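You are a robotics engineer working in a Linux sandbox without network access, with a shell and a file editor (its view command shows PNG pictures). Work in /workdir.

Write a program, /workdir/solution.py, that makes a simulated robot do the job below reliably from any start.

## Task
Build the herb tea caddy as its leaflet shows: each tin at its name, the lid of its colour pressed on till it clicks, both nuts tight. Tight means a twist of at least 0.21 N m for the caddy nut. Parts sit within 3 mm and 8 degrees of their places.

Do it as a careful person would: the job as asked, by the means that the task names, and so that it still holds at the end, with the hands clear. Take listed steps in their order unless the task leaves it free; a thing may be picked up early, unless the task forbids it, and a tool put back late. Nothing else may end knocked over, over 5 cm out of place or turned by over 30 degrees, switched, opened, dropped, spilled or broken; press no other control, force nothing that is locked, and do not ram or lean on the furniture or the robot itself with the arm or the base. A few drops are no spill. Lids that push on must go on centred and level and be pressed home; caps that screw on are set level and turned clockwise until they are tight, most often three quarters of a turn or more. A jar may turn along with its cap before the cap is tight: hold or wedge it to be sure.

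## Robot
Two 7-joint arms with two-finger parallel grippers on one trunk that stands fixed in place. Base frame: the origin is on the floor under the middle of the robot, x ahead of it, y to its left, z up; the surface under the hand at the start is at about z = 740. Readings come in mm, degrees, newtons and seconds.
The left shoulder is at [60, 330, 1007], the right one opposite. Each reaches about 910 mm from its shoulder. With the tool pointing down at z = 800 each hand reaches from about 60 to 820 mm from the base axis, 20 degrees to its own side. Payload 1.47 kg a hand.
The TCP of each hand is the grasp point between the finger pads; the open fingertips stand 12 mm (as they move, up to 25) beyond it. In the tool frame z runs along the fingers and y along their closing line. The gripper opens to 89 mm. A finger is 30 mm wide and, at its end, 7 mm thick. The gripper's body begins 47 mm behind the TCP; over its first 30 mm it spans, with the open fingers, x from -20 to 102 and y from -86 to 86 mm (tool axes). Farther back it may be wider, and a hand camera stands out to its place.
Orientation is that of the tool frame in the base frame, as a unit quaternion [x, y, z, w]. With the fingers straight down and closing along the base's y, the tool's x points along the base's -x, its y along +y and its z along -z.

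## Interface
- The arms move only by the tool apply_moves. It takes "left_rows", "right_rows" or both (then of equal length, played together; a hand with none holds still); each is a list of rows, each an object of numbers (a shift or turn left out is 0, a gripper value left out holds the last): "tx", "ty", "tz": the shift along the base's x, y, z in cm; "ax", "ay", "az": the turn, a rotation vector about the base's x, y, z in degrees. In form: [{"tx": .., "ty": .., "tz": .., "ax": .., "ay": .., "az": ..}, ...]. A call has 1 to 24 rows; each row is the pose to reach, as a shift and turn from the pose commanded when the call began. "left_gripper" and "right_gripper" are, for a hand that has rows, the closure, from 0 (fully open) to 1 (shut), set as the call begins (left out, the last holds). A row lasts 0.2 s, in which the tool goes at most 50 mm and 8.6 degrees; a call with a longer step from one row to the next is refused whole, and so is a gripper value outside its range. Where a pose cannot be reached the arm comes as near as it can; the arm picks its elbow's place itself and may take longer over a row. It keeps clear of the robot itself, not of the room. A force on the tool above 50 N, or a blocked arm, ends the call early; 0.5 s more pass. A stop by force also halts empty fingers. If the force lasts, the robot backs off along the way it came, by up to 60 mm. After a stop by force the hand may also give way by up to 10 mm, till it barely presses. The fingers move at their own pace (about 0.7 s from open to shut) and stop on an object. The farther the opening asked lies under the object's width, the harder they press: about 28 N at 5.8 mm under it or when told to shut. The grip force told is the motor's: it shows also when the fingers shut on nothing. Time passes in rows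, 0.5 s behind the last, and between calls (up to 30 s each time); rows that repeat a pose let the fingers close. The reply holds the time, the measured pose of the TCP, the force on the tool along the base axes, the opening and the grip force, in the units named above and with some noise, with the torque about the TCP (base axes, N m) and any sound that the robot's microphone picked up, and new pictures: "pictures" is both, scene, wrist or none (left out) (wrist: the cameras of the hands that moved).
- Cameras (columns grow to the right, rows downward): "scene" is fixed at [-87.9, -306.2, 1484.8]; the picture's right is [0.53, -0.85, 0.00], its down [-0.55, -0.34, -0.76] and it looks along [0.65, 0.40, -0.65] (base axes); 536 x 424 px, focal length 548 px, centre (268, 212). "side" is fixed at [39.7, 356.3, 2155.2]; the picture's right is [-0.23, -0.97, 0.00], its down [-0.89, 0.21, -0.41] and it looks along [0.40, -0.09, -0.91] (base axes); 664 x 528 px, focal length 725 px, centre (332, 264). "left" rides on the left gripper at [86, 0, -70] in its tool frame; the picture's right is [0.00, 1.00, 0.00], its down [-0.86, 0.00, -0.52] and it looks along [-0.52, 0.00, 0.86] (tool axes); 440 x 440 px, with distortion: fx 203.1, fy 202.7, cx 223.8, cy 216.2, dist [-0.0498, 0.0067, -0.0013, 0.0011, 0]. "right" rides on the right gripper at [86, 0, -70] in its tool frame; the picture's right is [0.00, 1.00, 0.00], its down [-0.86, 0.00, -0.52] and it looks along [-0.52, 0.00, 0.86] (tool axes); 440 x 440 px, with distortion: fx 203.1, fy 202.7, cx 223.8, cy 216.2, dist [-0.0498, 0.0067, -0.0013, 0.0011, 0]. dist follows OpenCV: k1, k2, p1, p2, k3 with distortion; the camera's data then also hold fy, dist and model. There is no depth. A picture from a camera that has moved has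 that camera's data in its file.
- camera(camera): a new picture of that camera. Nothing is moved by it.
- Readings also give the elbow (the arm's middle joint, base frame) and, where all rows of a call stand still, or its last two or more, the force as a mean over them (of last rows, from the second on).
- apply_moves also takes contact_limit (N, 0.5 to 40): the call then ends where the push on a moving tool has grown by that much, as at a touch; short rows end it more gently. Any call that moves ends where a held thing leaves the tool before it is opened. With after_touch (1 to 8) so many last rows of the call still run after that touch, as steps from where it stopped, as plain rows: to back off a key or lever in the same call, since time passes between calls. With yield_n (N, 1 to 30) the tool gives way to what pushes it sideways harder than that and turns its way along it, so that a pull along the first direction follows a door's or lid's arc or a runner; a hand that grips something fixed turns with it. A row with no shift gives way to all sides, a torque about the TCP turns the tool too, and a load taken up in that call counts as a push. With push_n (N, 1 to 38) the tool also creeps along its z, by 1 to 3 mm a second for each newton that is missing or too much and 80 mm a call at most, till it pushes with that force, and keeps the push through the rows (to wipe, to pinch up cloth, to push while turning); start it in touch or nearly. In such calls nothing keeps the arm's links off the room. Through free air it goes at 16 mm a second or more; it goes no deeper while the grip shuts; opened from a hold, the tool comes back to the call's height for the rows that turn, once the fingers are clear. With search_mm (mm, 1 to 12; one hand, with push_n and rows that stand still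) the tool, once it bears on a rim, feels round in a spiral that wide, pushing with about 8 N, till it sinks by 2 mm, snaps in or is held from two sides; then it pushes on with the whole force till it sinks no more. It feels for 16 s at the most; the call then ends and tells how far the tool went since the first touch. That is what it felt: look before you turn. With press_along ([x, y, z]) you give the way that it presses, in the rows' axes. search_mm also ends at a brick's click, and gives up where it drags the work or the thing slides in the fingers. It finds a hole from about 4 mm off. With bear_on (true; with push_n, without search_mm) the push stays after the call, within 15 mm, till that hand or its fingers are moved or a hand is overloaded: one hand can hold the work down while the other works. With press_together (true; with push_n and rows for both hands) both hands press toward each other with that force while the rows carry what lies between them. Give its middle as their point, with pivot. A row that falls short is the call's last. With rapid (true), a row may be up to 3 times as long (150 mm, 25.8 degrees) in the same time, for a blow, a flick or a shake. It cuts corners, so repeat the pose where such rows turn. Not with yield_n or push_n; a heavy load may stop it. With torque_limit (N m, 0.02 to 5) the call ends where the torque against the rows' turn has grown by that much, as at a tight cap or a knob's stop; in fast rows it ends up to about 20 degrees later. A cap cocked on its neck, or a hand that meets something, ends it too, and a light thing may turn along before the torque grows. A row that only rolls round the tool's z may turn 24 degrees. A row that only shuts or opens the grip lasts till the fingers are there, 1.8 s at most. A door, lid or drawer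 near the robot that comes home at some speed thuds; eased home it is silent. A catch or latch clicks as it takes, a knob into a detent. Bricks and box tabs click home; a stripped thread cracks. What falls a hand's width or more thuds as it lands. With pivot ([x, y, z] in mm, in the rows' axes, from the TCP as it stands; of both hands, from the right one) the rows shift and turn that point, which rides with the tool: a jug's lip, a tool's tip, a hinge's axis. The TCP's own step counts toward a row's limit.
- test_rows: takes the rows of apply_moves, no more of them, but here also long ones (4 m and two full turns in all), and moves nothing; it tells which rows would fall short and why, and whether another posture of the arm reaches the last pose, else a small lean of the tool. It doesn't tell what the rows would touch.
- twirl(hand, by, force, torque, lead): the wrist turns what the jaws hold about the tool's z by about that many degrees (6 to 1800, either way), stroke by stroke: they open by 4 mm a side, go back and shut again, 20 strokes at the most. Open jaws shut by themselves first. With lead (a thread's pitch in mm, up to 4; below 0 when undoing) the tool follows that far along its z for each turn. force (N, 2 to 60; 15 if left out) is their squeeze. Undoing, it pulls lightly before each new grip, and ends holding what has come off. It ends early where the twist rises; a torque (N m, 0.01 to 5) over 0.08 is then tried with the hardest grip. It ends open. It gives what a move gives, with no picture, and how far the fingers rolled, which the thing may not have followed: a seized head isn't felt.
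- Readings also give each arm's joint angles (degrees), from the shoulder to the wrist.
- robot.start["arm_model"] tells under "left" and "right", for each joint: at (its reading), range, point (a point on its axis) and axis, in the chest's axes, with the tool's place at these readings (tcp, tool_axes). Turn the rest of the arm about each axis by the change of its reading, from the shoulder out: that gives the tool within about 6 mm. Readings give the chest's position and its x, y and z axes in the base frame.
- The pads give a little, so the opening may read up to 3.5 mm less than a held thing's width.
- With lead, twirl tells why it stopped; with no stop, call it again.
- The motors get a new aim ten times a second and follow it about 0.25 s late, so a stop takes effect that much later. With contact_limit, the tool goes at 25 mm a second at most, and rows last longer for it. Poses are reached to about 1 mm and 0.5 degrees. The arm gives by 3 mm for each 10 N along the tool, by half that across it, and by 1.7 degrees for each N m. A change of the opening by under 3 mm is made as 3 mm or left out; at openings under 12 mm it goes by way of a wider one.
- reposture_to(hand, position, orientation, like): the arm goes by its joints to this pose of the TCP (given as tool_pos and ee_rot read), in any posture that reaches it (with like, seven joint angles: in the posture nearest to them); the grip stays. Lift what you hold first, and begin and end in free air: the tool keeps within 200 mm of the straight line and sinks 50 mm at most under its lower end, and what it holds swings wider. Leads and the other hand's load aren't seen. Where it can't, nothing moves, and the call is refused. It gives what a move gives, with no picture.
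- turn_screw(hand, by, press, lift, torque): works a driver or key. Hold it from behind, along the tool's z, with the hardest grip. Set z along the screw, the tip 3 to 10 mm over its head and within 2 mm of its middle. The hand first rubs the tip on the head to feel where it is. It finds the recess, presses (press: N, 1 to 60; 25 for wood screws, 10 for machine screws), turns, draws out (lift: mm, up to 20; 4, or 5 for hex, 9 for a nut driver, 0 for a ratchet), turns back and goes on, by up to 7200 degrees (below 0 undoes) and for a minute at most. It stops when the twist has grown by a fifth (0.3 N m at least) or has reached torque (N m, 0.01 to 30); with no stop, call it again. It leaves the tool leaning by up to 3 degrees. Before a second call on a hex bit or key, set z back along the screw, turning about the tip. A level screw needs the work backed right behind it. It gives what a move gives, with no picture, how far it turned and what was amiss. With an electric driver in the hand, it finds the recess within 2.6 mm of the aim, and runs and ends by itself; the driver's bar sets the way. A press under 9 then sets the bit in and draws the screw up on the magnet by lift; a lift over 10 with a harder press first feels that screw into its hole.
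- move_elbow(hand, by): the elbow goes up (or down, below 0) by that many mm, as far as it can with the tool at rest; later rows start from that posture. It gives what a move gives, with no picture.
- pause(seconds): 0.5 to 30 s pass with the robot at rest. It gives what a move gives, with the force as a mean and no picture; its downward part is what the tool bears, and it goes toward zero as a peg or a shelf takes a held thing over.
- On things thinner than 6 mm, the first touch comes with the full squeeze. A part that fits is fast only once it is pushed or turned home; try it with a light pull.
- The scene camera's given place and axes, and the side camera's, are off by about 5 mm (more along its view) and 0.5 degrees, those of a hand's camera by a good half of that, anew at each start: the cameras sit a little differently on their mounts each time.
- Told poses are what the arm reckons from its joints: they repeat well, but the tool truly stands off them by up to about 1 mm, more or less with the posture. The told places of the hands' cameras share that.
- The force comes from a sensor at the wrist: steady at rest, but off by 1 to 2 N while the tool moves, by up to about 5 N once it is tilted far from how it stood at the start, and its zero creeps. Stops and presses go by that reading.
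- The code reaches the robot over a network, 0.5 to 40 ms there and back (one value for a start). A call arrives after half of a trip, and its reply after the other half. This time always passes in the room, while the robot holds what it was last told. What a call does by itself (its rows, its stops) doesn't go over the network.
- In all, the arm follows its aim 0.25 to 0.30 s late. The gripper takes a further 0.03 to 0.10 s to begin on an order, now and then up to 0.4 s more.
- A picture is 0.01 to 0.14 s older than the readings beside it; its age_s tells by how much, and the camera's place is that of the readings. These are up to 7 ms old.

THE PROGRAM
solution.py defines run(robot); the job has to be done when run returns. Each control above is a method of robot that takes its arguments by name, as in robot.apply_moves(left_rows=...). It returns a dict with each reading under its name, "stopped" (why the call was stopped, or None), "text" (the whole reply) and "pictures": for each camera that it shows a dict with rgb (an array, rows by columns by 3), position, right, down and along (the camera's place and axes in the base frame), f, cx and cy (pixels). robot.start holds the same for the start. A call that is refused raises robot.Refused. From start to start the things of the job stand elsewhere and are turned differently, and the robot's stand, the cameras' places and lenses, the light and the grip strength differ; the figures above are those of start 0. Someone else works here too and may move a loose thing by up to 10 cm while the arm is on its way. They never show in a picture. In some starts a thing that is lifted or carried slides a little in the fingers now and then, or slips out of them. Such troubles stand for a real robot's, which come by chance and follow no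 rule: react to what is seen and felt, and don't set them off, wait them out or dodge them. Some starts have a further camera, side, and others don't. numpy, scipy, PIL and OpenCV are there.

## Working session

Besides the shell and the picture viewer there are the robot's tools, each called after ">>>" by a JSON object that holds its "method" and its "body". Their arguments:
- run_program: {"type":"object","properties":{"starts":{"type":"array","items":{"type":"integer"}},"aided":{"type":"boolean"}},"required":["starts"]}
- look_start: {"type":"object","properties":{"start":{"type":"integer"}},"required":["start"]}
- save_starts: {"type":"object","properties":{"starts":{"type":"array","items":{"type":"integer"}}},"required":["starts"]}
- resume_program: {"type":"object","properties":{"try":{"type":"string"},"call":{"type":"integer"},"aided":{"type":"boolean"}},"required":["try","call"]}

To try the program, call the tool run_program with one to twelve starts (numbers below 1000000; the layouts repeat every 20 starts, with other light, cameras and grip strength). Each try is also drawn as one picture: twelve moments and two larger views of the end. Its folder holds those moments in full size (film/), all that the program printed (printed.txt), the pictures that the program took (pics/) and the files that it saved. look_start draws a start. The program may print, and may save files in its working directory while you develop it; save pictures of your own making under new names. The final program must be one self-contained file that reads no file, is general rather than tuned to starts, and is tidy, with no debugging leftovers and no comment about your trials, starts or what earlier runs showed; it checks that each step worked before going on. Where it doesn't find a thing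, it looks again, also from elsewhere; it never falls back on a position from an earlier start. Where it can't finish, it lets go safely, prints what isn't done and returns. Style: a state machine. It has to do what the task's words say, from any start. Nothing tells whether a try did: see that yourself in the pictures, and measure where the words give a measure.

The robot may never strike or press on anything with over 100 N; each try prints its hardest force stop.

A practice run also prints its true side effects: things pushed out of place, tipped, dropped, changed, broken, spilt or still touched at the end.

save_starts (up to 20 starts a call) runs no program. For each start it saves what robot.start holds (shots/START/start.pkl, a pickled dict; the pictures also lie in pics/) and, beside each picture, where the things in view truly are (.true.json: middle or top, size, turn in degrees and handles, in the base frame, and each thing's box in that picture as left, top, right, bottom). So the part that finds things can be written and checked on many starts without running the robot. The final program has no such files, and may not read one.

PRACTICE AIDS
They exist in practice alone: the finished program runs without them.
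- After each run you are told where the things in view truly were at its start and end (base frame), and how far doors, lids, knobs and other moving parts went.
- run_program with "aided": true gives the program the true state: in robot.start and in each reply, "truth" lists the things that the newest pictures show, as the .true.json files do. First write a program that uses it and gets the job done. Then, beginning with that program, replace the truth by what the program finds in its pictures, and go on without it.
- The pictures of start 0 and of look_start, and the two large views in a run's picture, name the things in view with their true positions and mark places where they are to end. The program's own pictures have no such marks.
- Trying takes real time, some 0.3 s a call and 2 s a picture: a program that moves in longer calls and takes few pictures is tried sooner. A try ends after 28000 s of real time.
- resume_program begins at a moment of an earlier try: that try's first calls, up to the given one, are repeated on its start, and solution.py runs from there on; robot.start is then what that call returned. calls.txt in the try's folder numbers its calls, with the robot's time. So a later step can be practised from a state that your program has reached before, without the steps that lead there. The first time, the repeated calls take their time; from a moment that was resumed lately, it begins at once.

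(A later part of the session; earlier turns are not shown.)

View /workdir/runs/037_start116/film.png

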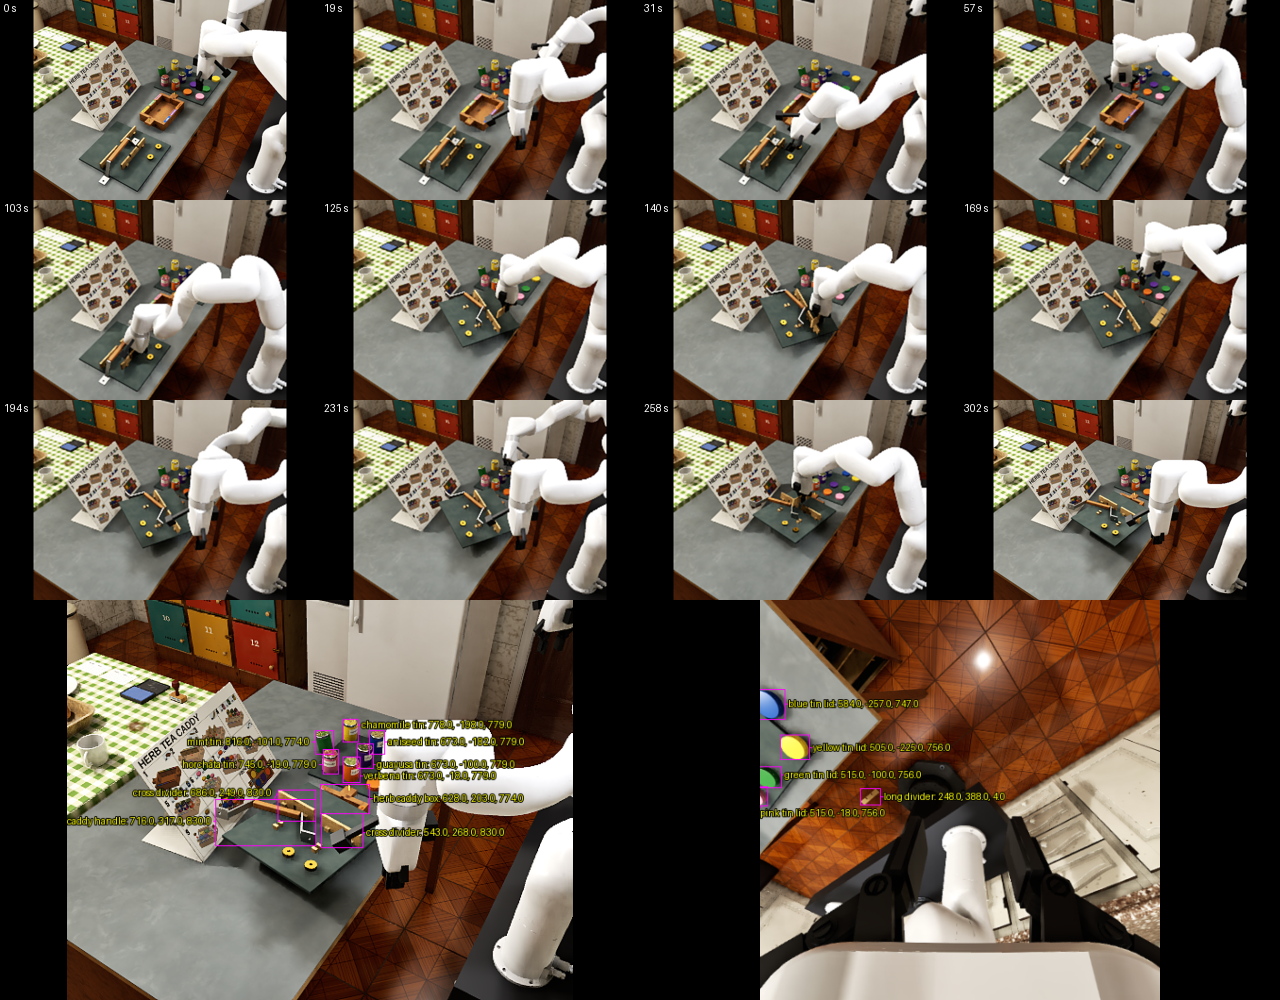

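```bash
cd /workdir && wc -l src/*.py && ls && cat src/p1_base.py src/p2_shapes.py
```

```text
  122 src/p1_base.py
  295 src/p2_shapes.py
  398 src/p3_vision.py
  197 src/p4_motion.py
  443 src/p5_plan.py
  623 src/p6_job.py
 2078 total
build.py
cal0.pkl
dev
geo.py
lg
mont.py
pics
runs
sh.py
shots
solution.py
src
start0
truth.pkl
v
import collections
import contextlib
import functools
import itertools
import math
import operator
from dataclasses import dataclass

import cv2
import numpy as np
from scipy.spatial.transform import Rotation

UP = np.array([0.0, 0.0, 1.0])
LEVEL = np.array([1.0, 1.0, 0.0])
FULL_GAP = 88.8
TABLE = 740.0
first_item = operator.itemgetter(0)


def unit(v):
    v = np.asarray(v, float)
    return v / np.maximum(np.linalg.norm(v, axis=-1, keepdims=True), 1e-9)


def norm(v):
    return float(np.linalg.norm(v))


def rot(vector):
    """Rotation matrix of a rotation vector in degrees."""
    return cv2.Rodrigues(np.radians(np.asarray(vector, float)))[0]


def rotvec(matrix):
    return Rotation.from_matrix(matrix).as_rotvec(degrees=True)


def spin(degrees):
    return rot(UP * degrees)


def angle(a, b):
    return math.degrees(math.atan2(norm(cross(a, b)), np.dot(a, b)))


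def wrap(degrees, period=360.0):
    return (degrees + period / 2) % period - period / 2


def heading(v):
    return math.degrees(math.atan2(v[1], v[0]))


def cross(a, b):
    return np.array([a[1] * b[2] - a[2] * b[1], a[2] * b[0] - a[0] * b[2], a[0] * b[1] - a[1] * b[0]])


def swing(a, b):
    """The shortest rotation that takes direction a to direction b."""
    axis = cross(a, b)
    if norm(axis) < 1e-7:
        axis = cross(a, [1.0, 0.3, 0.1])
    return rot(axis / norm(axis) * angle(a, b))


class Pose:
    """A rigid frame: place p and axes R (as columns)."""

    def __init__(self, p=(0, 0, 0), R=None):
        self.p = np.array(p, float)
        self.R = np.eye(3) if R is None else np.array(R, float)

    def __matmul__(self, other):
        return Pose(self.p + self.R @ other.p, self.R @ other.R)

    def inverse(self):
        return Pose(-self.p @ self.R, self.R.T)

    def out(self, points):
        return np.asarray(points, float) @ self.R.T + self.p

    def into(self, points):
        return (np.asarray(points, float) - self.p) @ self.R

    def shifted(self, shift):
        return Pose(self.p + shift, self.R)

    def at_height(self, z):
        return Pose(self.p * LEVEL + UP * z, self.R)

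    def turned(self, matrix, about=None):
        about = self.p if about is None else about
        return Pose(about + matrix @ (self.p - about), matrix @ self.R)

    def toward(self, other, share):
        return self.turned(rot(rotvec(other.R @ self.R.T) * share)).shifted((other.p - self.p) * share)

    def apart(self, other):
        """The distance to the other pose, with each degree of turn counted as a millimetre."""
        return norm(self.p - other.p) + norm(rotvec(self.R @ other.R.T))

    @property
    def x(self):
        return self.R[:, 0]

    @property
    def y(self):
        return self.R[:, 1]

    @property
    def z(self):
        return self.R[:, 2]


def downward(yaw):
    """Tool axes with the fingers down and the camera looking toward the heading yaw."""
    return spin(yaw) @ np.diag([-1.0, 1.0, -1.0])


def tip_length(gap):
    """How far the fingertips stand beyond the TCP at this opening."""
    return math.sqrt(55.0 ** 2 - (35.5 - (FULL_GAP - gap) / 2) ** 2) - 30.0


# ---------------------------------------------------------------- shapes

class Solid:
    """A block given by its half sizes or, with round=True, a drum about its z."""

    def __init__(self, centre, half, round=False, turn=(0, 0, 0)):
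        self.pose = Pose(centre, rot(turn))
        self.half = np.array(half, float)
        self.round = round

    def distance(self, points):
        q = np.abs(self.pose.into(points))
        if self.round:
            q = np.stack([np.hypot(q[..., 0], q[..., 1]), q[..., 2]], -1) - self.half[1:]
        else:
            q = q - self.half
        return np.linalg.norm(np.maximum(q, 0), axis=-1) + np.minimum(q.max(-1), 0)

    def hides(self, eye, points, margin):
        """Whether the solid, grown by margin, lies between the eye and each point."""
        start = self.pose.into(eye)
        ray = self.pose.into(points) - start + 1e-9
        half = np.maximum(self.half + margin, 0.01)
        one, two = (-half - start) / ray, (half - start) / ray
        enter, leave = np.minimum(one, two).max(-1), np.maximum(one, two).min(-1)
        if self.round:
            a, b = (ray[:, :2] ** 2).sum(-1), ray[:, :2] @ start[:2]
            root = np.sqrt(np.maximum(b * b - a * (start[:2] @ start[:2] - half[0] ** 2), 0))
            enter, leave = np.maximum(enter, (-b - root) / a), np.minimum(leave, (-b + root) / a)
        return (enter < leave) & (enter < 1) & (leave > 0)

    def skin(self, spacing):
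        """Points spread over the surface."""
        steps = [np.linspace(-h, h, max(2, math.ceil(2 * h / spacing) + 1)) for h in self.half]
        grid = np.stack(np.meshgrid(*steps), -1).reshape(-1, 3)
        grid = grid[(np.abs(grid) > self.half - 1e-6).any(1)]
        if self.round:
            grid[:, :2] = unit(grid[:, :2]) * np.abs(grid[:, :2]).max(1, keepdims=True)
        return self.pose.out(grid)


def block(x, y, z):
    """A block from its three spans; a single number stands for a span about zero."""
    spans = np.array([(-s, s) if np.isscalar(s) else s for s in (x, y, z)], float)
    return Solid(spans.mean(1), np.abs(spans[:, 1] - spans[:, 0]) / 2)


def drum(radius, low, high, x=0.0):
    return Solid((x, 0, (low + high) / 2), (radius, radius, (high - low) / 2), round=True)


def line(a, b, spacing=5.0):
    """Edge marks along a line: rows of point, direction and whether it is a bright streak."""
    a, b = np.array(a, float), np.array(b, float)
    count = max(2, round(norm(b - a) / spacing))
    shares = (np.arange(count)[:, None] + 1) / (count + 1)
    return np.hstack([a + (b - a) * shares, np.tile(unit(b - a), (count, 1)), 0 * shares])


def ring(radius, z, count=32, x=0.0, streak=False):
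    a = np.arange(count) * 2 * math.pi / count
    cos, sin = np.cos(a), np.sin(a)
    return np.stack([x + radius * cos, radius * sin, z + 0 * a, -sin, cos, 0 * a, streak + 0 * a], 1)


def rectangle(x, y, z, spacing=5.0):
    corners = [(x[0], y[0], z), (x[1], y[0], z), (x[1], y[1], z), (x[0], y[1], z)]
    return np.vstack([line(corners[i - 1], corners[i], spacing) for i in range(4)])


SIGNS = (-1, 1)
UPRIGHT, ON_END, ON_SIDE = (0, 0, 0), (0, 90, 0), (90, 0, 0)


class Shape:
    """A kind of thing, with its origin in the middle of its top and its z up.

    solids give its bulk, marks its visible edges and paint its colours. rests lists the ways it
    may lie, each as a turn, the period of its looks about the vertical and how far it may lean.
    A part has a width between the fingers, and a divider has slots, given by points within them.
    """

    def __init__(self, solids, marks=(), paint=(), rests=(), width=None, slots=()):
        self.solids, self.paint, self.rests, self.width, self.slots = solids, paint, rests, width, slots
        self.marks = np.vstack([np.zeros((0, 7)), *marks])
        corners = np.vstack([s.skin(1000) for s in solids])
        self.radius = float(np.linalg.norm(corners, axis=1).max())
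        self.skin = np.vstack([s.skin(max(6, min(self.radius / 12, s.half.max() * 0.7))) for s in solids])
        self.height = -float(corners[:, 2].min())
        self.round = solids[0].round
        self.spots = [(colour, s.skin(max(5, s.half.max() / 5))) for colour, s in paint]

    def edges(self, eye):
        """The marks, and the outlines that its drums show to this eye."""
        found = [self.marks]
        for s in self.solids if self.round else ():
            radius, far = s.half[0], max(norm(eye[:2]), s.half[0] + 0.1)
            for sign in SIGNS:
                way = spin(heading(eye) + sign * math.degrees(math.acos(radius / far)))[:, 0]
                foot = s.pose.p + way * radius
                found.append(line(foot - UP * s.half[2], foot + UP * s.half[2], 4.0))
        return np.vstack(found)


CELLS = {"pink": (60, 30), "green": (0, 30), "yellow": (-60, 30),
         "orange": (60, -30), "purple": (0, -30), "blue": (-60, -30)}
BOX_DEPTH = 37.0
STUD_X, STUD_TOP = 122.3, 20.0
FOOT_TOP = 7.0


def box_shape():
    solids = [block(102, 74, (-49, -BOX_DEPTH))]
    marks, paint = [], [("wood", block(102, 74, (-20, 0)))]
    for s in SIGNS:
        lug = block((s * 102, s * 136), 17.5, (-16, 0))
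        solids += [block(102, (s * 56, s * 74), (-49, 0)), block((s * 86, s * 102), 74, (-49, 0)),
                   lug, drum(3, 0, STUD_TOP, s * STUD_X)]
        paint.append(("wood", lug))
        marks += [line((-102, s * 74, 0), (102, s * 74, 0), 7),
                  line((s * 136, -17.5, 0), (s * 136, 17.5, 0))]
        for t in SIGNS:
            marks += [line((s * 102, t * 20, 0), (s * 102, t * 74, 0)),
                      line((s * 86, t * 5, 0), (s * 86, t * 56, 0)),
                      line((s * 103, t * 17.5, 0), (s * 136, t * 17.5, 0))]
    for colour, (x, y) in CELLS.items():
        near, far = math.copysign(61, y), math.copysign(73, y)
        paint.append((colour, block((x - 24, x + 24), (near + y / 20, far - y / 20), (0, 1.2))))
        marks.append(line((x - 26, math.copysign(56, y), 0), (x + 26, math.copysign(56, y), 0)))
        if colour != "orange":
            marks.append(line((x - 26, near, 1.2), (x + 26, near, 1.2), 7))
            marks += [line((x + s * 26, near, 1.2), (x + s * 26, far, 1.2), 4) for s in SIGNS]
    return Shape(solids, marks, paint, [(UPRIGHT, 360, 0)])


def divider_shape(half, top_slots):
    body = block(half, 4, (-36.5, 0))
    cuts = [-half] + [x + s * 4.3 for x in top_slots for s in SIGNS] + [half]
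    marks = [rectangle(span, (-4, 4), 0, 4) for span in zip(cuts[::2], cuts[1::2])]
    for s in SIGNS:
        marks.append(line((-half, s * 4, -36.5), (half, s * 4, -36.5), 8))
        marks += [line((t * half, s * 4, -36.5), (t * half, s * 4, 0)) for t in SIGNS]
        marks += [line((x, s * 4, -18), (x, s * 4, 0)) for x in cuts[1:-1]]
        if not top_slots:
            marks += [line((t * 4.3, s * 4, -36.5), (t * 4.3, s * 4, -18)) for t in SIGNS]
    paint = [("pale", block(half, 4, (-2, 0))), ("pale", body)]
    slots = [(x, 0, z - (0 if top_slots else 18.5)) for x in top_slots or (0,) for z in (-6, -9, -12)]
    return Shape([body], marks, paint, [(UPRIGHT, 180, 0), (ON_SIDE, 360, 25)], 8.0, slots)


def tin_shape(colour):
    body, neck = drum(23, -60, -8), drum(21.4, -8, 0)
    marks = [ring(20.5, -0.3, 40, streak=True), ring(23, -60), ring(23, -8.5, 24)]
    paint = [(colour, body), ("tinted", drum(18, -1, 0))]
    shape = Shape([body, neck], marks, paint, [(UPRIGHT, 0, 15), (ON_END, 360, 0)], 45.8)
    lower = drum(23, -60, -36).skin(6)
    shape.spots = [(colour, lower[lower[:, 2] < -37]), shape.spots[1], ("plain", ring(21.5, -4)[:, :3])]
    return shape


def lid_shape(colour):
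    body = drum(24.4, -14, 0)
    marks = [ring(24.0, -0.3, 48), ring(24.4, -14)]
    return Shape([body], marks, [(colour, body)], [(UPRIGHT, 0, 15), (ON_END, 180, 0)], 49.0)


def nut_shape():
    body = drum(13.8, -8.9, 0)
    marks = [ring(13.9, 0, 40), ring(13.8, -8.9), ring(3.3, 0, 12)]
    return Shape([body, drum(8, -14, -8.9)], marks, [("brass", body)], [(UPRIGHT, 0, 0), (ON_END, 180, 0)], 27.3)


def handle_shape():
    grip, foot = block(66, 9, (-14, 0)), -76.0
    solids, marks = [grip], []
    for s in SIGNS:
        solids += [block((s * 100, s * 136), 16, (-82, foot)),
                   Solid((s * 85, 0, -39), (2, 8.6, 40), turn=(0, -s * 21.3, 0))]
        marks += [rectangle((s * 100, s * 136), (-16, 16), foot, 4),
                  ring(3.3, foot, 10, s * STUD_X),
                  line((s * 72, -8.6, -2), (s * 72, 8.6, -2), 4)]
        marks += [line((-64, s * 9, z), (64, s * 9, z), 7) for z in (-1.5, -12.5)]
        marks += [line((s * 101, t * 8.6, foot), (s * 72.5, t * 8.6, -3), 7) for t in SIGNS]
    return Shape(solids, marks, [("wood", grip)], [(UPRIGHT, 180, 0), ((95, 0, 0), 360, 8)], 18.0)


def leaflet_shape():
    """A card that leans back, toward its x. Its origin is the middle of its lower edge."""
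    card = Pose(R=rot((0, 30, 0)))

    def patch(y, z, half):
        return Solid(card.out((0, y, z)), half, turn=(0, 30, 0))

    corners = card.out([(0, -212, 0), (0, 212, 0), (0, 212, 302), (0, -212, 302)])
    pictures = [(152, 35, 28), (25, 40, 38), (-127, 40, 44)]
    pictures += [(y, 118, 32) for y in (152, 51, -51, -152)]
    solids = [Solid(card.out((2, 0, 151)), (2, 212, 151), turn=(0, 30, 0)),
              block((20, 150), 208, (-5, 20))]
    marks = [line(corners[i - 1], corners[i], 10) for i in range(4)]
    paint = [("tinted", patch(y, z, (6, half, 12))) for y, z, half in pictures]
    return Shape(solids, marks, paint, [((0, 0, -40), 80, 0)])


def mat_shape(x, y):
    body = block(x, y, (-9, 0))
    return Shape([body], [rectangle((-x, x), (-y, y), 0, 8)], [("mat", body)], [(UPRIGHT, 180, 0)])


def stands_shape(half):
    """The small blocks between which a divider stands at first."""
    solids = [block((x - 8, x + 8), 13, (-36.5, -23)) for x in (-0.64 * half, 0.64 * half)]
    return Shape(solids)


def gripper_solids(gap):
    """The hand in the tool's frame, from the fingertips to the wrist."""
    tip, side = tip_length(gap), gap / 2
    solids = []
    for s in SIGNS:
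        solids += [block(15, (s * side, s * (side + 7)), (tip - 8, tip)),
                   block(15, (s * side, s * (side + 14)), (tip - 43, tip - 8)),
                   block(17, (s * side, s * (side + 24)), (tip - 62, tip - 43)),
                   block(20, (s * 10, s * (side + 42)), (-85, min(-40, tip - 62)))]
    return solids + [block((-30, 22), 54, (-170, -47)), drum(52, -300, -170), block((22, 102), 22, (-112, -57))]


@functools.cache
def hand_shape(gap):
    return Shape(gripper_solids(gap))


def hand(tool, gap):
    return Thing("hand", hand_shape(round(gap)), tool)


class Thing:
    """A shape at a pose, with the views that have shown it there."""

    def __init__(self, name, shape, pose=None):
        self.name, self.shape, self.pose = name, shape, pose
        self.views = []
        self.skinned = (None, None, None)

    def at(self, pose):
        return Thing(self.name, self.shape, pose)

    def distance(self, points):
        local = self.pose.into(points)
        return np.min([s.distance(local) for s in self.shape.solids], axis=0)

    def hides(self, eye, points, margin):
        hidden = np.zeros(len(points), bool)
        rays, toward = unit(points - eye), self.pose.p - eye
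        near = toward @ toward - (rays @ toward) ** 2 < (self.shape.radius + 5) ** 2
        if near.any():
            eye, local = self.pose.into(eye), self.pose.into(points[near])
            hidden[near] = np.any([s.hides(eye, local, margin) for s in self.shape.solids], axis=0)
        return hidden

    def surface(self):
        """Points on its surface, and the lowest and highest corner of the box round them."""
        if self.skinned[0] is not self.pose:
            skin = self.pose.out(self.shape.skin)
            self.skinned = (self.pose, skin, np.array([skin.min(0), skin.max(0)]))
        return self.skinned[1:]

    def clearance(self, other, most):
        """The room between the two things, counted up to most."""
        for a, b in ((self, other), (other, self)):
            (skin, bounds), (low, high) = a.surface(), b.surface()[1]
            if (bounds[0] > high + most).any() or (bounds[1] < low - most).any():
                break
            near = skin[((skin > low - max(most, 0)) & (skin < high + max(most, 0))).all(1)]
            if len(near):
                most = min(most, b.distance(near).min())
        return most

    @property
    def bottom(self):
        return self.surface()[1][0, 2]

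    @property
    def middle(self):
        return self.pose.p - self.pose.z * self.shape.height / 2

    @property
    def flipped(self):
        """Its pose with top and bottom exchanged."""
        return self.pose.turned(rot(self.pose.x * 180), self.middle)

    @property
    def tilt(self):
        return angle(self.pose.z, UP)
```

```bash
cd /workdir && cat src/p4_motion.py
```

```text
# ---------------------------------------------------------------- arms

class Trouble(Exception):
    """A step did not go as planned."""


class Lost(Trouble):
    """The part does not lie as it was thought to."""


class Link:
    """The robot and its newest readings."""

    def __init__(self, robot):
        self.robot, self.reply = robot, robot.start

    def ask(self, control, **arguments):
        try:
            return getattr(self.robot, control)(**arguments)
        except self.robot.Refused as refusal:
            raise Trouble(f"{control} was refused: {refusal}") from None

    def act(self, control, **arguments):
        self.reply = self.ask(control, **arguments)
        return self.reply


class Arm:
    """An arm with its hand and camera.

    held is the part in its fingers, hold that part's pose and width its width there. aim is the commanded
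    pose, from which the rows of a move count, and rest the force that the wrist reads in free air.
    """

    WRIST, WRIST_OFFSET, STRETCH = 247.0, 76.0, 644.0
    ROWS = 22
    GIVE = 0.5

    def __init__(self, link, name):
        self.link, self.name, self.side = link, name, 1 if name == "left" else -1
        self.shoulder = link.reply["chest position"] + np.array([60.0, 330.0 * self.side, 0.0])
        pictures = link.reply["pictures"]
        if name not in pictures:
            pictures = link.ask("camera", camera=name)["pictures"]
        self.camera = Camera(pictures[name], self.pose)
        self.held = self.hold = self.width = None
        self.aim, self.rest = self.pose, self.reading("force")

    def reading(self, key):
        return np.array(self.link.reply[f"{self.name}_{key}"], float)

    @property
    def pose(self):
        return Pose(self.reading("tool_pos"), Rotation.from_quat(self.reading("ee_rot")).as_matrix())

    @property
    def gap(self):
        return float(self.reading("finger_gap"))

    @property
    def load(self):
        return self.reading("force") - self.rest

    @property
    def cramped(self):
        """Whether the upper arm leans back, or a joint that rolls is far from its middle."""
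        angles = self.reading("joint angles")
        return angles[1] < -20 or (np.abs(angles[[0, 2, 4]]) > (120, 120, 150)).any()

    def look(self):
        picture = self.link.ask("camera", camera=self.name)["pictures"][self.name]
        return View(self.camera, picture["rgb"], self.pose, gripper_solids(self.gap)[:9])

    def radial(self, point):
        return unit((point - self.shoulder) * LEVEL)

    def leaning(self, point, lean):
        """The direction that leans so far from straight down, away from the shoulder."""
        return self.radial(point) * math.sin(math.radians(lean)) - UP * math.cos(math.radians(lean))

    def posed(self, point, way, twist):
        """The tool at this point with its fingers that way. The wrist's stop lies at twist 0 and 360."""
        return Pose(point, swing(-UP, way) @ downward(heading(point - self.shoulder) + twist))

    def twist(self, pose):
        return (heading(swing(pose.z, -UP) @ -pose.x) - heading(pose.p - self.shoulder)) % 360

    def slack(self, pose):
        """How much farther the arm could stretch at this pose."""
        wrist = pose.p - self.WRIST * pose.z - self.shoulder
        return self.STRETCH - norm(wrist - self.WRIST_OFFSET * unit(wrist - pose.z * (wrist @ pose.z)))

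    def reaches(self, pose):
        return (self.slack(pose) > 0 and abs(self.twist(pose) - 180) < 150
                and norm((pose.p - self.shoulder) * LEVEL) > 230)

    def drawn_in(self, pose):
        """The pose, brought toward the shoulder as far as it takes to reach it."""
        return pose.shifted(self.radial(pose.p) * min(0.0, 1.2 * self.slack(pose)))

    def path(self, start, goal):
        """The poses of a straight move that does not take the wrist across its stop."""
        first, last = self.twist(start), self.twist(goal)
        if abs(first - 180) > 150:
            wrist = 180 + self.side * self.reading("joint angles")[6]
            first = wrist + wrap(first - wrist)
        turn = rotvec(swing(start.z, goal.z))

        def between(share):
            return self.posed(start.p + (goal.p - start.p) * share, rot(turn * share) @ start.z,
                              first + (last - first) * share)

        shares = np.linspace(0, 1, 17)
        rows = np.cumsum([0] + [1e-6 + max(norm(b.p - a.p) / 40, norm(rotvec(b.R @ a.R.T)) / 7)
                                for a, b in itertools.pairwise(map(between, shares))])
        steps = np.linspace(0, rows[-1], 1 + math.ceil(rows[-1]))
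        return [between(share) for share in np.interp(steps[1:], rows, shares)]

    def rows(self, poses):
        steps = [[*(pose.p - self.aim.p) / 10, *rotvec(pose.R @ self.aim.R.T)] for pose in poses]
        return [dict(zip(("tx", "ty", "tz", "ax", "ay", "az"), map(float, step))) for step in steps]

    def play(self, poses, gap=None, free=False, **options):
        """Move through the poses. Tells whether a limit given in the options ended the move.

        A move that ends in free air shows where the aim truly lies and what the wrist reads unloaded.
        """
        if gap is not None:
            options[f"{self.name}_gripper"] = float(np.clip(1 - gap / FULL_GAP, 0, 1))
        for first in range(0, len(poses), self.ROWS):
            way = [self.aim] + poses[first:first + self.ROWS]
            stopped = self.link.act("apply_moves", **{f"{self.name}_rows": self.rows(way[1:])}, **options)["stopped"]
            self.aim, pose = way[-1], self.pose
            if stopped:
                passed = [a.toward(b, k / 8) for a, b in itertools.pairwise(way) for k in range(9)]
                self.aim = pose if "the measured one" in stopped else min(passed, key=pose.apart)
            elif free:
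                self.aim = self.aim.toward(pose, 0.25 if self.aim.apart(pose) < 2 else 1.0)
                self.rest = self.reading("force")
            elif "push_n" in options:
                self.aim = self.aim.at_height(pose.p[2] - self.GIVE * self.load[2])
            if self.held:
                self.held.pose = pose @ self.hold
                if gap is None and self.gap < self.width - 5:
                    raise Trouble(f"the {self.held.name} left the fingers")
            if stopped and ("asked" in stopped or "search_mm" in options):
                return True
            if stopped:
                raise Trouble(stopped)
        return False

    def move(self, goal, gap=None):
        """Go straight to a goal in free air."""
        for _ in range(3):
            self.play(self.path(self.aim, goal) + [goal], gap, free=True)
            if self.pose.apart(goal) < 2:
                return
        if self.pose.apart(goal) > 6:
            raise Trouble(f"the {self.name} arm fell short")

    def unfold(self):
        """Go from the parking place to a posture in which all joints have room, if there is a way."""
        ready = self.posed(self.shoulder + [520, 0, 0], -UP, 180)
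        with contextlib.suppress(Trouble):
            self.link.act("move_elbow", hand=self.name, by=300)
            self.link.act("reposture_to", hand=self.name, position=ready.p.tolist(), like=[0, 20, 0, 95, 0, 65, 0],
                          orientation=Rotation.from_matrix(ready.R).as_quat().tolist())
        self.aim = self.pose

    def withdraw(self, way, far):
        """Draw the hand that way into free air, gently at first."""
        self.play([self.aim.shifted(way * min(far, d)) for d in (4, 10, 20, 35, 52, far, far)], free=True)

    def feel(self, goal, limit, step=2.5):
        """Go slowly toward the goal. Tells whether a touch ended the move."""
        count = math.ceil(self.aim.apart(goal) / step + 0.01)
        return self.play([self.aim.toward(goal, (k + 1) / count) for k in range(count)], contact_limit=limit)

    def bear_down(self, poses, push, **options):
        """Go through the poses at whatever height keeps up the push."""
        self.play([pose.at_height(self.aim.p[2]) for pose in poses], push_n=push, press_along=[0, 0, -1], **options)

    def grip(self, gap):
        """Set the opening and wait till the fingers stand still."""
        self.play([self.aim] * 2, gap)
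        for _ in range(2):
            if abs(self.gap - gap) < 3.5 or self.reading("finger_force") > 12:
                return
            self.play([self.aim] * 3, gap)

    def wrench(self, torque):
        """Turn what lies between the fingers a little. Tells whether it has withstood the torque."""
        text = self.link.act("twirl", hand=self.name, by=20, force=40, torque=torque)["text"]
        self.aim = self.pose
        return "rose to the torque" in text
```

```bash
cd /workdir && cat src/p5_plan.py
```

```text
# ---------------------------------------------------------------- the parts and the scene

AREA = ((330, -560), (1000, 860))
BACK_AREA = ((680, -330), (1100, 680))
MARGIN = 15.0
APPROACH = 70.0
STROKE = 27.0
MEETING = np.array([560.0, 0.0, 880.0])


@dataclass(frozen=True)
class Handling:
    """How a kind of part is taken and put in. Lengths are in mm, angles in degrees, forces in N."""

    depth: float                    # of the fingertips below its top
    release: float                  # the opening beyond its width when it is let go
    hover: float                    # above its place, for the last look
    touch: float                    # the push that counts as a touch
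    wiggle: tuple                   # shift, turn and push with which it feels its way in
    held: tuple = HELD_FAST         # how far its pose in the fingers may be off
    short: float = 2.8              # how far above its place the hand may stop
    sink: float = 0                 # how far it still has to go down once it has been put in
    spins: tuple = (0, 180)         # the turns in which it fits its place
    leans: tuple = (0, -8, 8)       # of the fingers about their closing line
    rolls: tuple = (0,)             # of the fingers about its length
    offsets: tuple = (0,)           # of the fingers along its length


ANY_SPIN = tuple(range(0, 360, 15))
ROLLS = (0, -7, 7, -14, 14, -21, 21)
LONG_DIVIDER = Handling(18, 12, 60, 3, (2.2, 0.6, 2), short=16, rolls=ROLLS, offsets=(0, -57, 57))
CROSS_DIVIDER = Handling(12, 12, 48, 3, (2.2, 0.8, 2), sink=12.5, rolls=ROLLS)
TIN = Handling(19, 5.5, 70, 3, (4.0, 0, 2), HELD_LOOSELY, short=10, spins=ANY_SPIN)
LID = Handling(11, 5, 34, 2.5, (2.5, 0, 1.5), HELD_LOOSELY, spins=ANY_SPIN)
HANDLE = Handling(18, 16, 44, 3, (2.2, 0.5, 2), short=10, rolls=ROLLS, offsets=(0, -15, 15))
NUT = Handling(10.4, 7, 26, 2.5, (3.0, 0, 6), HELD_LEVEL, short=3.5, sink=6, leans=(0,))
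LID_SET, LID_HOME = 7.3, 6.2


class Part(Thing):
    """place is where it belongs and seat where it has been put, both in the box's frame.

    shunned has the poses at which taking it or setting it down has failed.
    """

    def __init__(self, name, shape, handling, place, tin=None):
        super().__init__(name, shape)
        self.handling, self.place, self.tin = handling, place, tin
        self.seat = None
        self.done = False
        self.troubles = 0
        self.shunned = []

    @property
    def disturbed(self):
        """After any trouble it may have fallen over."""
        return self.troubles > 0


def leaflet_parts():
    """The parts in the order of the leaflet."""
    parts = [Part("long divider", divider_shape(89.5, (-30, 30)), LONG_DIVIDER, Pose((0, 0, -0.5)))]
    parts += [Part(f"{which} cross divider", divider_shape(59.5, ()), CROSS_DIVIDER, Pose((x, 0, -0.5), spin(90)))
              for which, x in (("first", 30), ("second", -30))]
    tins = {colour: Part(f"{colour} tin", tin_shape(colour), TIN, Pose((*cell, 60 - BOX_DEPTH)))
            for colour, cell in CELLS.items()}
    parts += tins.values()
    parts += [Part(f"{colour} lid", lid_shape(colour), LID, tin.place.shifted(UP * LID_SET), tin)
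              for colour, tin in tins.items()]
    parts.append(Part("handle", handle_shape(), HANDLE, Pose((0, 0, FOOT_TOP + 76))))
    parts += [Part(f"{which} nut", nut_shape(), NUT, Pose((x, 0, FOOT_TOP + 14)))
              for which, x in (("first", STUD_X), ("second", -STUD_X))]
    return parts


class Scene:
    """What is known of the things on the table. hands has the other hand while a part is handed over."""

    def __init__(self):
        self.box = Thing("box", box_shape())
        self.leaflet = Thing("leaflet", leaflet_shape())
        self.mats = [Thing("mat", mat_shape(160, 139)), Thing("mat", mat_shape(158, 128))]
        self.table = Thing("table", Shape([block(2000, 2000, (-400, 0))]), Pose(UP * TABLE))
        self.stands, self.hands = [], []
        self.parts = leaflet_parts()

    @property
    def next_part(self):
        return next((part for part in self.parts if not part.done), None)

    def of_kind(self, *kinds):
        return [part for part in self.parts if any(part.handling is kind for kind in kinds)]

    def others(self, thing=None):
        """The things that may hide this one."""
        return [t for t in (self.box, self.leaflet, *self.parts, *self.hands) if t.pose and t is not thing]

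    def obstacles(self, thing=None):
        return self.others(thing) + [t for t in (self.table, *self.mats, *self.stands) if t.pose]

    def floor(self, points):
        """The height of the table or mat under each point, and how far off the next mat's edge is."""
        heights, margins = np.full(points.shape[:-1], TABLE), np.full(points.shape[:-1], math.inf)
        for mat in (mat for mat in self.mats if mat.pose):
            outside = (np.abs(mat.pose.into(points)[..., :2]) - mat.shape.solids[0].half[:2]).max(-1)
            heights[outside < -3] += mat.shape.height
            margins = np.minimum(margins, np.abs(outside))
        return heights, margins

    def settle(self, part):
        """A part that is seen about on the table or a mat rests on it."""
        skin = part.surface()[0]
        above = (skin[:, 2] - self.floor(skin)[0]).min()
        if -12 < above < 5:
            part.pose = part.pose.shifted(-UP * above)

    def find(self, thing, views, area=AREA, fallen=False, least=FOUND):
        """Search the views for the thing; for a fallen one also on the box. Tells whether it is there."""
        others = self.others(thing) + [mat for mat in self.mats if thing in self.mats and mat.pose]
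        search, best = Search(thing, views, others, *area, fallen), (0.0, None)
        for height in (6, 50, 72) if fallen else (6 if thing.shape.width else 0,):
            if best[0] < SURE:
                best = max(best, search.best(TABLE + height), key=first_item)
        if best[0] > least:
            thing.pose, thing.views = best[1], list(views)
        return best[0] > least

    def try_flipped(self, part, views):
        """Take the part as lying the other way round if that fits the views clearly better."""
        trial, others = part.at(part.flipped), self.others(part)
        if part.handling in (LID, NUT) and abs(part.tilt - 90) > 45:
            better = shows_underside(part, views[-1], others) != (part.tilt > 90)
        elif part.shape.slots:
            better = slots_filled(trial, views) < slots_filled(part, views) - 0.1
        else:
            fit([trial], views, others, RESTING, COARSE)
            better = merit(trial, views, others) > 1.15 * merit(part, views, others)
        if better:
            part.pose = trial.pose

    def refit(self, thing, views, slack, starts=(), axes=np.eye(3), enough=SURE):
        """Fit the thing anew, from other starts too till the merit is enough. Tells whether the last view shows it."""
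        others, best = self.others(thing), (0.0, None)
        for start in (thing.pose, *starts):
            trial = thing.at(start)
            fit([trial], views, others, slack, COARSE, axes)
            edges, colours = evidence(trial, views[-1:], others)
            best = max(best, (edges * (0.45 + 0.55 * colours), trial.pose), key=first_item)
            if best[0] > enough:
                break
        if best[0] > FOUND:
            thing.pose = best[1]
        return best[0] > FOUND

    def track_box(self, views):
        """Follow the box, with all that sits in it. Tells whether it is about where it was."""
        pose = self.box.pose
        starts = [pose.shifted(spin(a)[:, 0] * 6) for a in range(0, 360, 90)]
        starts += [pose.turned(spin(3 * s)) for s in SIGNS]
        seen = self.refit(self.box, views, SLIDING, starts)
        self.carry_along()
        return seen

    def carry_along(self):
        for part in self.parts:
            if part.seat:
                part.pose = self.box.pose @ part.seat

    def target(self, part):
        """Where the hand has to put the part. A lid goes onto its tin as that stands."""
        if part.tin:
            return self.box.pose @ Pose(part.tin.seat.p).at_height(part.place.p[2])
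        return self.box.pose @ part.place.shifted(UP * part.handling.sink)

    def rooms(self, movers, obstacles, most):
        return np.array([min(mover.clearance(thing, most) for mover in movers) for thing in obstacles])

    def crowding(self, movers, part):
        """A cost that grows as the movers come near things other than the part."""
        rooms = self.rooms(movers, self.obstacles(part), 8.0)
        if rooms.min() < -1:
            return math.inf
        return float(((8 - rooms) ** 2).sum() / 4 + 40 * np.maximum(0, 1.5 - rooms).sum())

    def route(self, arm, goal, gap):
        """The poses of the lowest way to the goal that keeps the hand and its load clear."""
        start, obstacles = arm.aim, self.obstacles(arm.held)

        def movers(tool):
            return [hand(tool, gap)] + ([arm.held.at(tool @ arm.hold)] if arm.held else [])

        def room(tool):
            return self.rooms(movers(tool), obstacles, MARGIN).min()

        def raised(tool, level):
            return arm.drawn_in(tool.shifted(UP * max(0, level - min(m.bottom for m in movers(tool)))))

        ends = [(tool, room(tool)) for tool in (start, goal)]
        for height in (105, 150, 210, 290):
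            stops = [start, raised(start, TABLE + height), raised(goal, TABLE + height), goal]
            poses = [pose for a, b in itertools.pairwise(stops) if a.apart(b) > 1 for pose in arm.path(a, b) + [b]]
            halves = [Pose((a.p + b.p) / 2, b.R) for a, b in itertools.pairwise(poses) if norm(a.p - b.p) > 20]
            if all(room(tool) > min(MARGIN, *(at + 0.15 * tool.apart(end) for end, at in ends)) - 1.5
                   for tool in poses + halves):
                return poses
        raise Trouble("there is no clear way")


# ---------------------------------------------------------------- planning grips and moves

class Grip(Pose):
    """The tool's pose in a part's frame, and the width that the fingers find there."""

    def __init__(self, pose, width):
        super().__init__(pose.p, pose.R)
        self.width = width


@dataclass
class Plan:
    """How to move a part. With a spot it is only brought there, to be taken anew."""

    arm: Arm
    grip: Grip
    gap: float      # the opening on the way to the part
    cost: float
    spot: Pose = None


def centred(part, hold):
    """The part's pose in the tool's frame once the fingers have shut on it."""
    if abs(hold.z[1]) < 0.6:
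        z = unit(hold.z * [1, 0, 1])
        y = np.array([0, 1 if part.shape.round or hold.y[1] > 0 else -1, 0])
        hold = Pose(hold.p, np.array([cross(y, z), y, z]).T)
    return hold.shifted(-hold.out(part.shape.solids[0].pose.p) * [0, 1, 0])


def grip_at(width, depth, beyond, lean, offset=0.0, roll=0.0):
    """The grip with the fingertips so far beyond a point at that depth."""
    axes = rot((roll, 0, 0)) @ rot((0, lean, 0)) @ downward(0)
    return Grip(Pose(np.array([offset, 0, -depth]) + axes[:, 2] * (beyond - tip_length(width)), axes), width)


def top_grip(part, lean, offset=0.0, roll=0.0):
    beyond = 6 - 15 * abs(math.tan(math.radians(lean)))
    return grip_at(part.shape.width, part.handling.depth - 6, beyond, lean, offset, roll)


def low_grips(part):
    """Grips that leave the part's top free for the other hand, with their costs."""
    shape, leans = part.shape, (0, -8, 8)
    if not shape.round:
        length, thickness, depth = shape.solids[0].half
        slope = math.radians(part.tilt - 90)
        beyond = thickness * math.cos(slope) + depth * abs(math.sin(slope)) - 1.5
        return [(3 * abs(lean) + abs(abs(offset) - 50) / 3,
                 grip_at(2 * depth, depth, beyond - abs(lean) / 4, lean, offset, s * part.tilt))
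                for lean in leans for s in SIGNS for offset in np.linspace(12 - length, length - 12, 15)]
    width, beyond = (16, 4) if part.handling is NUT else (shape.width, part.handling.depth)
    grips = [(abs(lean), grip_at(width, shape.height, beyond - abs(lean) / 4, 180 + lean)) for lean in leans]
    if part.handling is TIN:
        grips += [(abs(lean), grip_at(width, 46, 10, s * 90 + lean)) for s in SIGNS for lean in leans]
    return grips


def all_round(part, grip):
    return [Grip(Pose(R=spin(yaw)) @ grip, grip.width) for yaw in (ANY_SPIN if part.shape.round else (0, 180))]


def strain(arm, tool):
    """A cost that grows toward the ends of the arm's reach and of the wrist's twist."""
    if not (arm.reaches(tool) and arm.reaches(tool.shifted(UP * APPROACH))):
        return math.inf
    return (abs(arm.twist(tool) - 180) / 75) ** 3 + max(0, 12 - arm.slack(tool)) / 2


class Planner:
    def __init__(self, scene, worker, helper):
        self.scene, self.worker, self.helper = scene, worker, helper

    def plan(self, part):
        """Put the part in directly, or stand it elsewhere first, or hand it from one arm to the other."""
        if self.worker.held or self.helper.held:
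            taker = self.helper if self.worker.held else self.worker
            return self.best_grip(part, [(cost, taker, grip) for cost, grip in self.taking_grips(part)])
        return self.direct(part) or self.relay(part) or self.best_grip(part, [
            (cost + extra + self.slant(part, turned), arm, turned) for cost, grip in low_grips(part)
            for turned in all_round(part, grip) for arm, extra in ((self.helper, 0), (self.worker, 40))
            if self.slant(part, turned) < 25])

    @staticmethod
    def slant(part, grip):
        """A cost that grows as the fingers point away from straight down."""
        return angle(part.pose.R @ grip.z, -UP) ** 2 / 100

    @staticmethod
    def taking_grips(part):
        return [(abs(offset), grip) for offset in ((0,) if part.shape.round else range(-48, 49, 12))
                for grip in all_round(part, top_grip(part, 0, offset))]

    def best_grip(self, part, choices):
        """The cheapest of these (cost, arm, grip) that finds room at the part."""
        rated = []
        for cost, arm, grip in choices:
            tool = part.pose @ grip
            cost += strain(arm, tool) + 25 * sum(tool.apart(tried) < 25 for tried in part.shunned)
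            rated += [(cost + extra, arm, grip, grip.width + more) for more, extra in ((20, 0), (12, 6), (7, 16))]
        best, least = None, math.inf
        for cost, arm, grip, gap in sorted(rated, key=first_item):
            if cost >= least:
                break
            tool = part.pose @ grip
            hands = [hand(tool, grip.width)] + [hand(tool.shifted(-tool.z * back), gap) for back in (0, 30)]
            cost += self.scene.crowding(hands, part)
            if cost < least:
                best, least = Plan(arm, grip, gap, cost), cost
        return best

    def meeting(self, giver, part):
        """The pose in which the giver's hand best holds out the part for the other to take it by its top."""
        taker, own = self.helper if giver is self.worker else self.worker, giver.hold.inverse()
        rated = []
        for cost, grip in self.taking_grips(part):
            room = hand(grip, grip.width + 12).clearance(hand(own, giver.width), 8.0)
            facing = swing(own.z - grip.z, [0, -giver.side, 0])
            for turn, rise in itertools.product(range(0, 360, 15), (0, 40, 80, 120)) if room > -1 else ():
                pose = Pose(MEETING + UP * rise, rot((0, turn, 0)) @ facing)
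                giving, taking = pose @ own, pose @ grip
                upward = (giving.z + taking.z) @ [-0.5, 0, 1] - (giving.x + taking.x)[2] / 4
                effort = strain(giver, giving) + strain(taker, taking) + 10 * upward + rise / 10
                rated.append((cost - room + effort, pose, grip))
        for cost, pose, grip in sorted(rated, key=first_item):
            movers = [part.at(pose), hand(pose @ own, FULL_GAP), hand(pose @ grip, FULL_GAP)]
            if cost < math.inf and self.scene.rooms(movers, self.scene.obstacles(part), 40.0).min() > 30:
                return pose @ own
        raise Trouble("it cannot be handed over")

    def setting(self, arm, part, hold, target):
        """The cheapest way to set the held part on the target: its cost and the turn of the part."""
        best = (math.inf, None)
        for turn in part.handling.spins:
            tool = target.turned(spin(turn)) @ hold.inverse()
            swings = [tool.turned(spin(s * STROKE)) for s in SIGNS] if part.handling is NUT else []
            cost = max(strain(arm, pose) for pose in [tool, *swings])
            cost += norm(tool.z * LEVEL) * angle(tool.z * LEVEL, arm.radial(tool.p)) / 10
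            if cost < best[0]:
                cost += self.scene.crowding([hand(tool, part.shape.width + part.handling.release)], part)
                best = min(best, (cost, turn), key=first_item)
        return best

    def direct(self, part):
        """A grip with which the working arm can put the part into the box."""
        way, choices = part.handling, []
        if part.tilt > 30 or part is not self.scene.next_part:
            return None
        for lean, offset in itertools.product(way.leans, way.offsets):
            hold = top_grip(part, lean, offset).inverse()
            cost = self.setting(self.worker, part, hold, self.scene.target(part))[0]
            cost += abs(lean) + abs(offset)
            choices += [(cost + 1.5 * abs(roll), self.worker, grip) for roll in way.rolls
                        for grip in all_round(part, top_grip(part, lean, offset, roll))]
        return self.best_grip(part, choices)

    def relay(self, part):
        """A grip and a spot with which either arm stands the part where the working arm can take it."""
        if part.handling is TIN:
            grips = [(lean ** 2 / 100 + extra, grip_at(part.shape.width, depth, 8, lean))
                     for lean in range(-56, 57, 8) for depth, extra in ((28, 0), (15, 8))]
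        else:
            grips = [(lean ** 2 / 30, top_grip(part, lean)) for lean in range(-16, 17, 8)]
            if part.shape.round and part.tilt > 30:
                grips += [(20, grip_at(part.shape.width, 2, 1.2, s * 45)) for s in SIGNS]
        plans = [self.best_grip(part, [(cost + self.slant(part, turned), arm, turned)
                                       for turned in all_round(part, grip) if self.slant(part, turned) < 40])
                 for cost, grip in grips for arm in (self.worker, self.helper)]
        best, least = None, math.inf
        for plan in sorted(filter(None, plans), key=lambda plan: plan.cost)[:10]:
            if plan.cost + 5 < least:
                cost, plan.spot = self.spot(plan.arm, part, centred(part, plan.grip.inverse()))
                if plan.cost + cost < least:
                    best, least = plan, plan.cost + cost
        return best

    def free_ground(self, part):
        """Places and turns between the mats' outer edges, and the room round the part if it stands level there."""
        scene, cell = self.scene, 10
        length, radius = part.shape.skin.max(0)[:2]
        bounds = np.vstack([t.surface()[1] for t in (scene.box, *scene.mats) if t.pose])
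        low, high = bounds.min(0)[:2] + radius, bounds.max(0)[:2] - radius
        places = np.stack(np.meshgrid(*map(np.arange, low, high, (cell, cell)), [0.0]), -1)[:, :, 0]
        places[..., 2], margins = scene.floor(places)
        rooms = [t.distance(places + UP * z) for t in scene.others(part) + scene.stands for z in (8, 40)]
        rooms = (np.min(rooms, axis=0) - radius) * (margins > radius + 10)
        found, reach = [], round((length - radius) / cell)
        for yaw in range(0, 180, 30) if reach else (0,):
            spine, end = np.zeros([2 * reach + 1] * 2, np.uint8), np.round(spin(yaw)[:2, 0] * reach).astype(int)
            cv2.line(spine, (reach - end).tolist(), (reach + end).tolist(), 1)
            along = cv2.erode(rooms, spine, borderValue=0)
            found.append(np.dstack([places, np.full(rooms.shape, yaw), along]).reshape(-1, 5))
        found = np.vstack(found)
        return found[:, :3], found[:, 3], found[:, 4]

    def spot(self, arm, part, hold):
        """The cost and the pose of the best spot for this arm to stand the part on."""
        places, yaws, rooms = self.free_ground(part)
        far, near = (np.linalg.norm((places - a.shoulder) * LEVEL, axis=1) for a in (self.worker, arm))
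        costs = np.maximum(0, far - 650) + np.maximum(0, near - 650) / 4 + 1.5 * np.maximum(0, 45 - rooms)
        costs += np.maximum(0, places[:, 0].min() + 80 - places[:, 0]) / 4
        costs += sum(50 * (np.linalg.norm((places - tried.p) * LEVEL, axis=1) < 60) for tried in part.shunned)
        costs[(rooms < 8) | (far > 700)] = math.inf
        best = (math.inf, None)
        for _ in range(12):
            k = np.argmin(costs + 0.02 * np.linalg.norm(places - part.pose.p, axis=1))
            if costs[k] + 3 >= best[0]:
                break
            pose = Pose(places[k] + UP * part.shape.height, spin(yaws[k]))
            cost, turn = self.setting(arm, part, hold, pose)
            if costs[k] + cost < best[0]:
                best = (costs[k] + cost, pose.turned(spin(turn)))
            costs[np.linalg.norm(places - places[k], axis=1) < 30] = math.inf
        return best

    def box_in_reach(self, box):
        points = box.out([(s * STUD_X, 0, 45) for s in SIGNS] + [(*cell, 45) for cell in CELLS.values()])
        return all(self.worker.slack(Pose(p + UP * APPROACH, downward(0))) > 3 for p in points)

    def box_shift(self):
        """The least move of the box that brings all its places within the working arm's reach."""
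        scene = self.scene
        box, inward = scene.box.pose, -self.worker.radial(scene.box.pose.p)
        loose = [t for t in scene.obstacles(scene.box) if t is not scene.table and not getattr(t, "seat", None)]
        least = min(4.0, scene.rooms([scene.box], loose, 4.0).min()) - 0.5
        moves = itertools.product(range(10, 150, 5), range(-60, 61, 20), (0, -8, 8, -16, 16))
        for far, side, turn in sorted(moves, key=lambda m: m[0] + abs(m[1]) / 20 + abs(m[2])):
            shift = spin(side) @ inward
            way = [box.turned(spin(turn * s)).shifted(shift * far * s) for s in (0.25, 0.5, 0.75, 1)]
            if (self.box_in_reach(way[-1].shifted(-inward * 5))
                    and scene.rooms([scene.box.at(pose) for pose in way], loose, 4.0).min() > least):
                return way[-1]
        raise Trouble("the box is out of reach and has no room to be moved")
```

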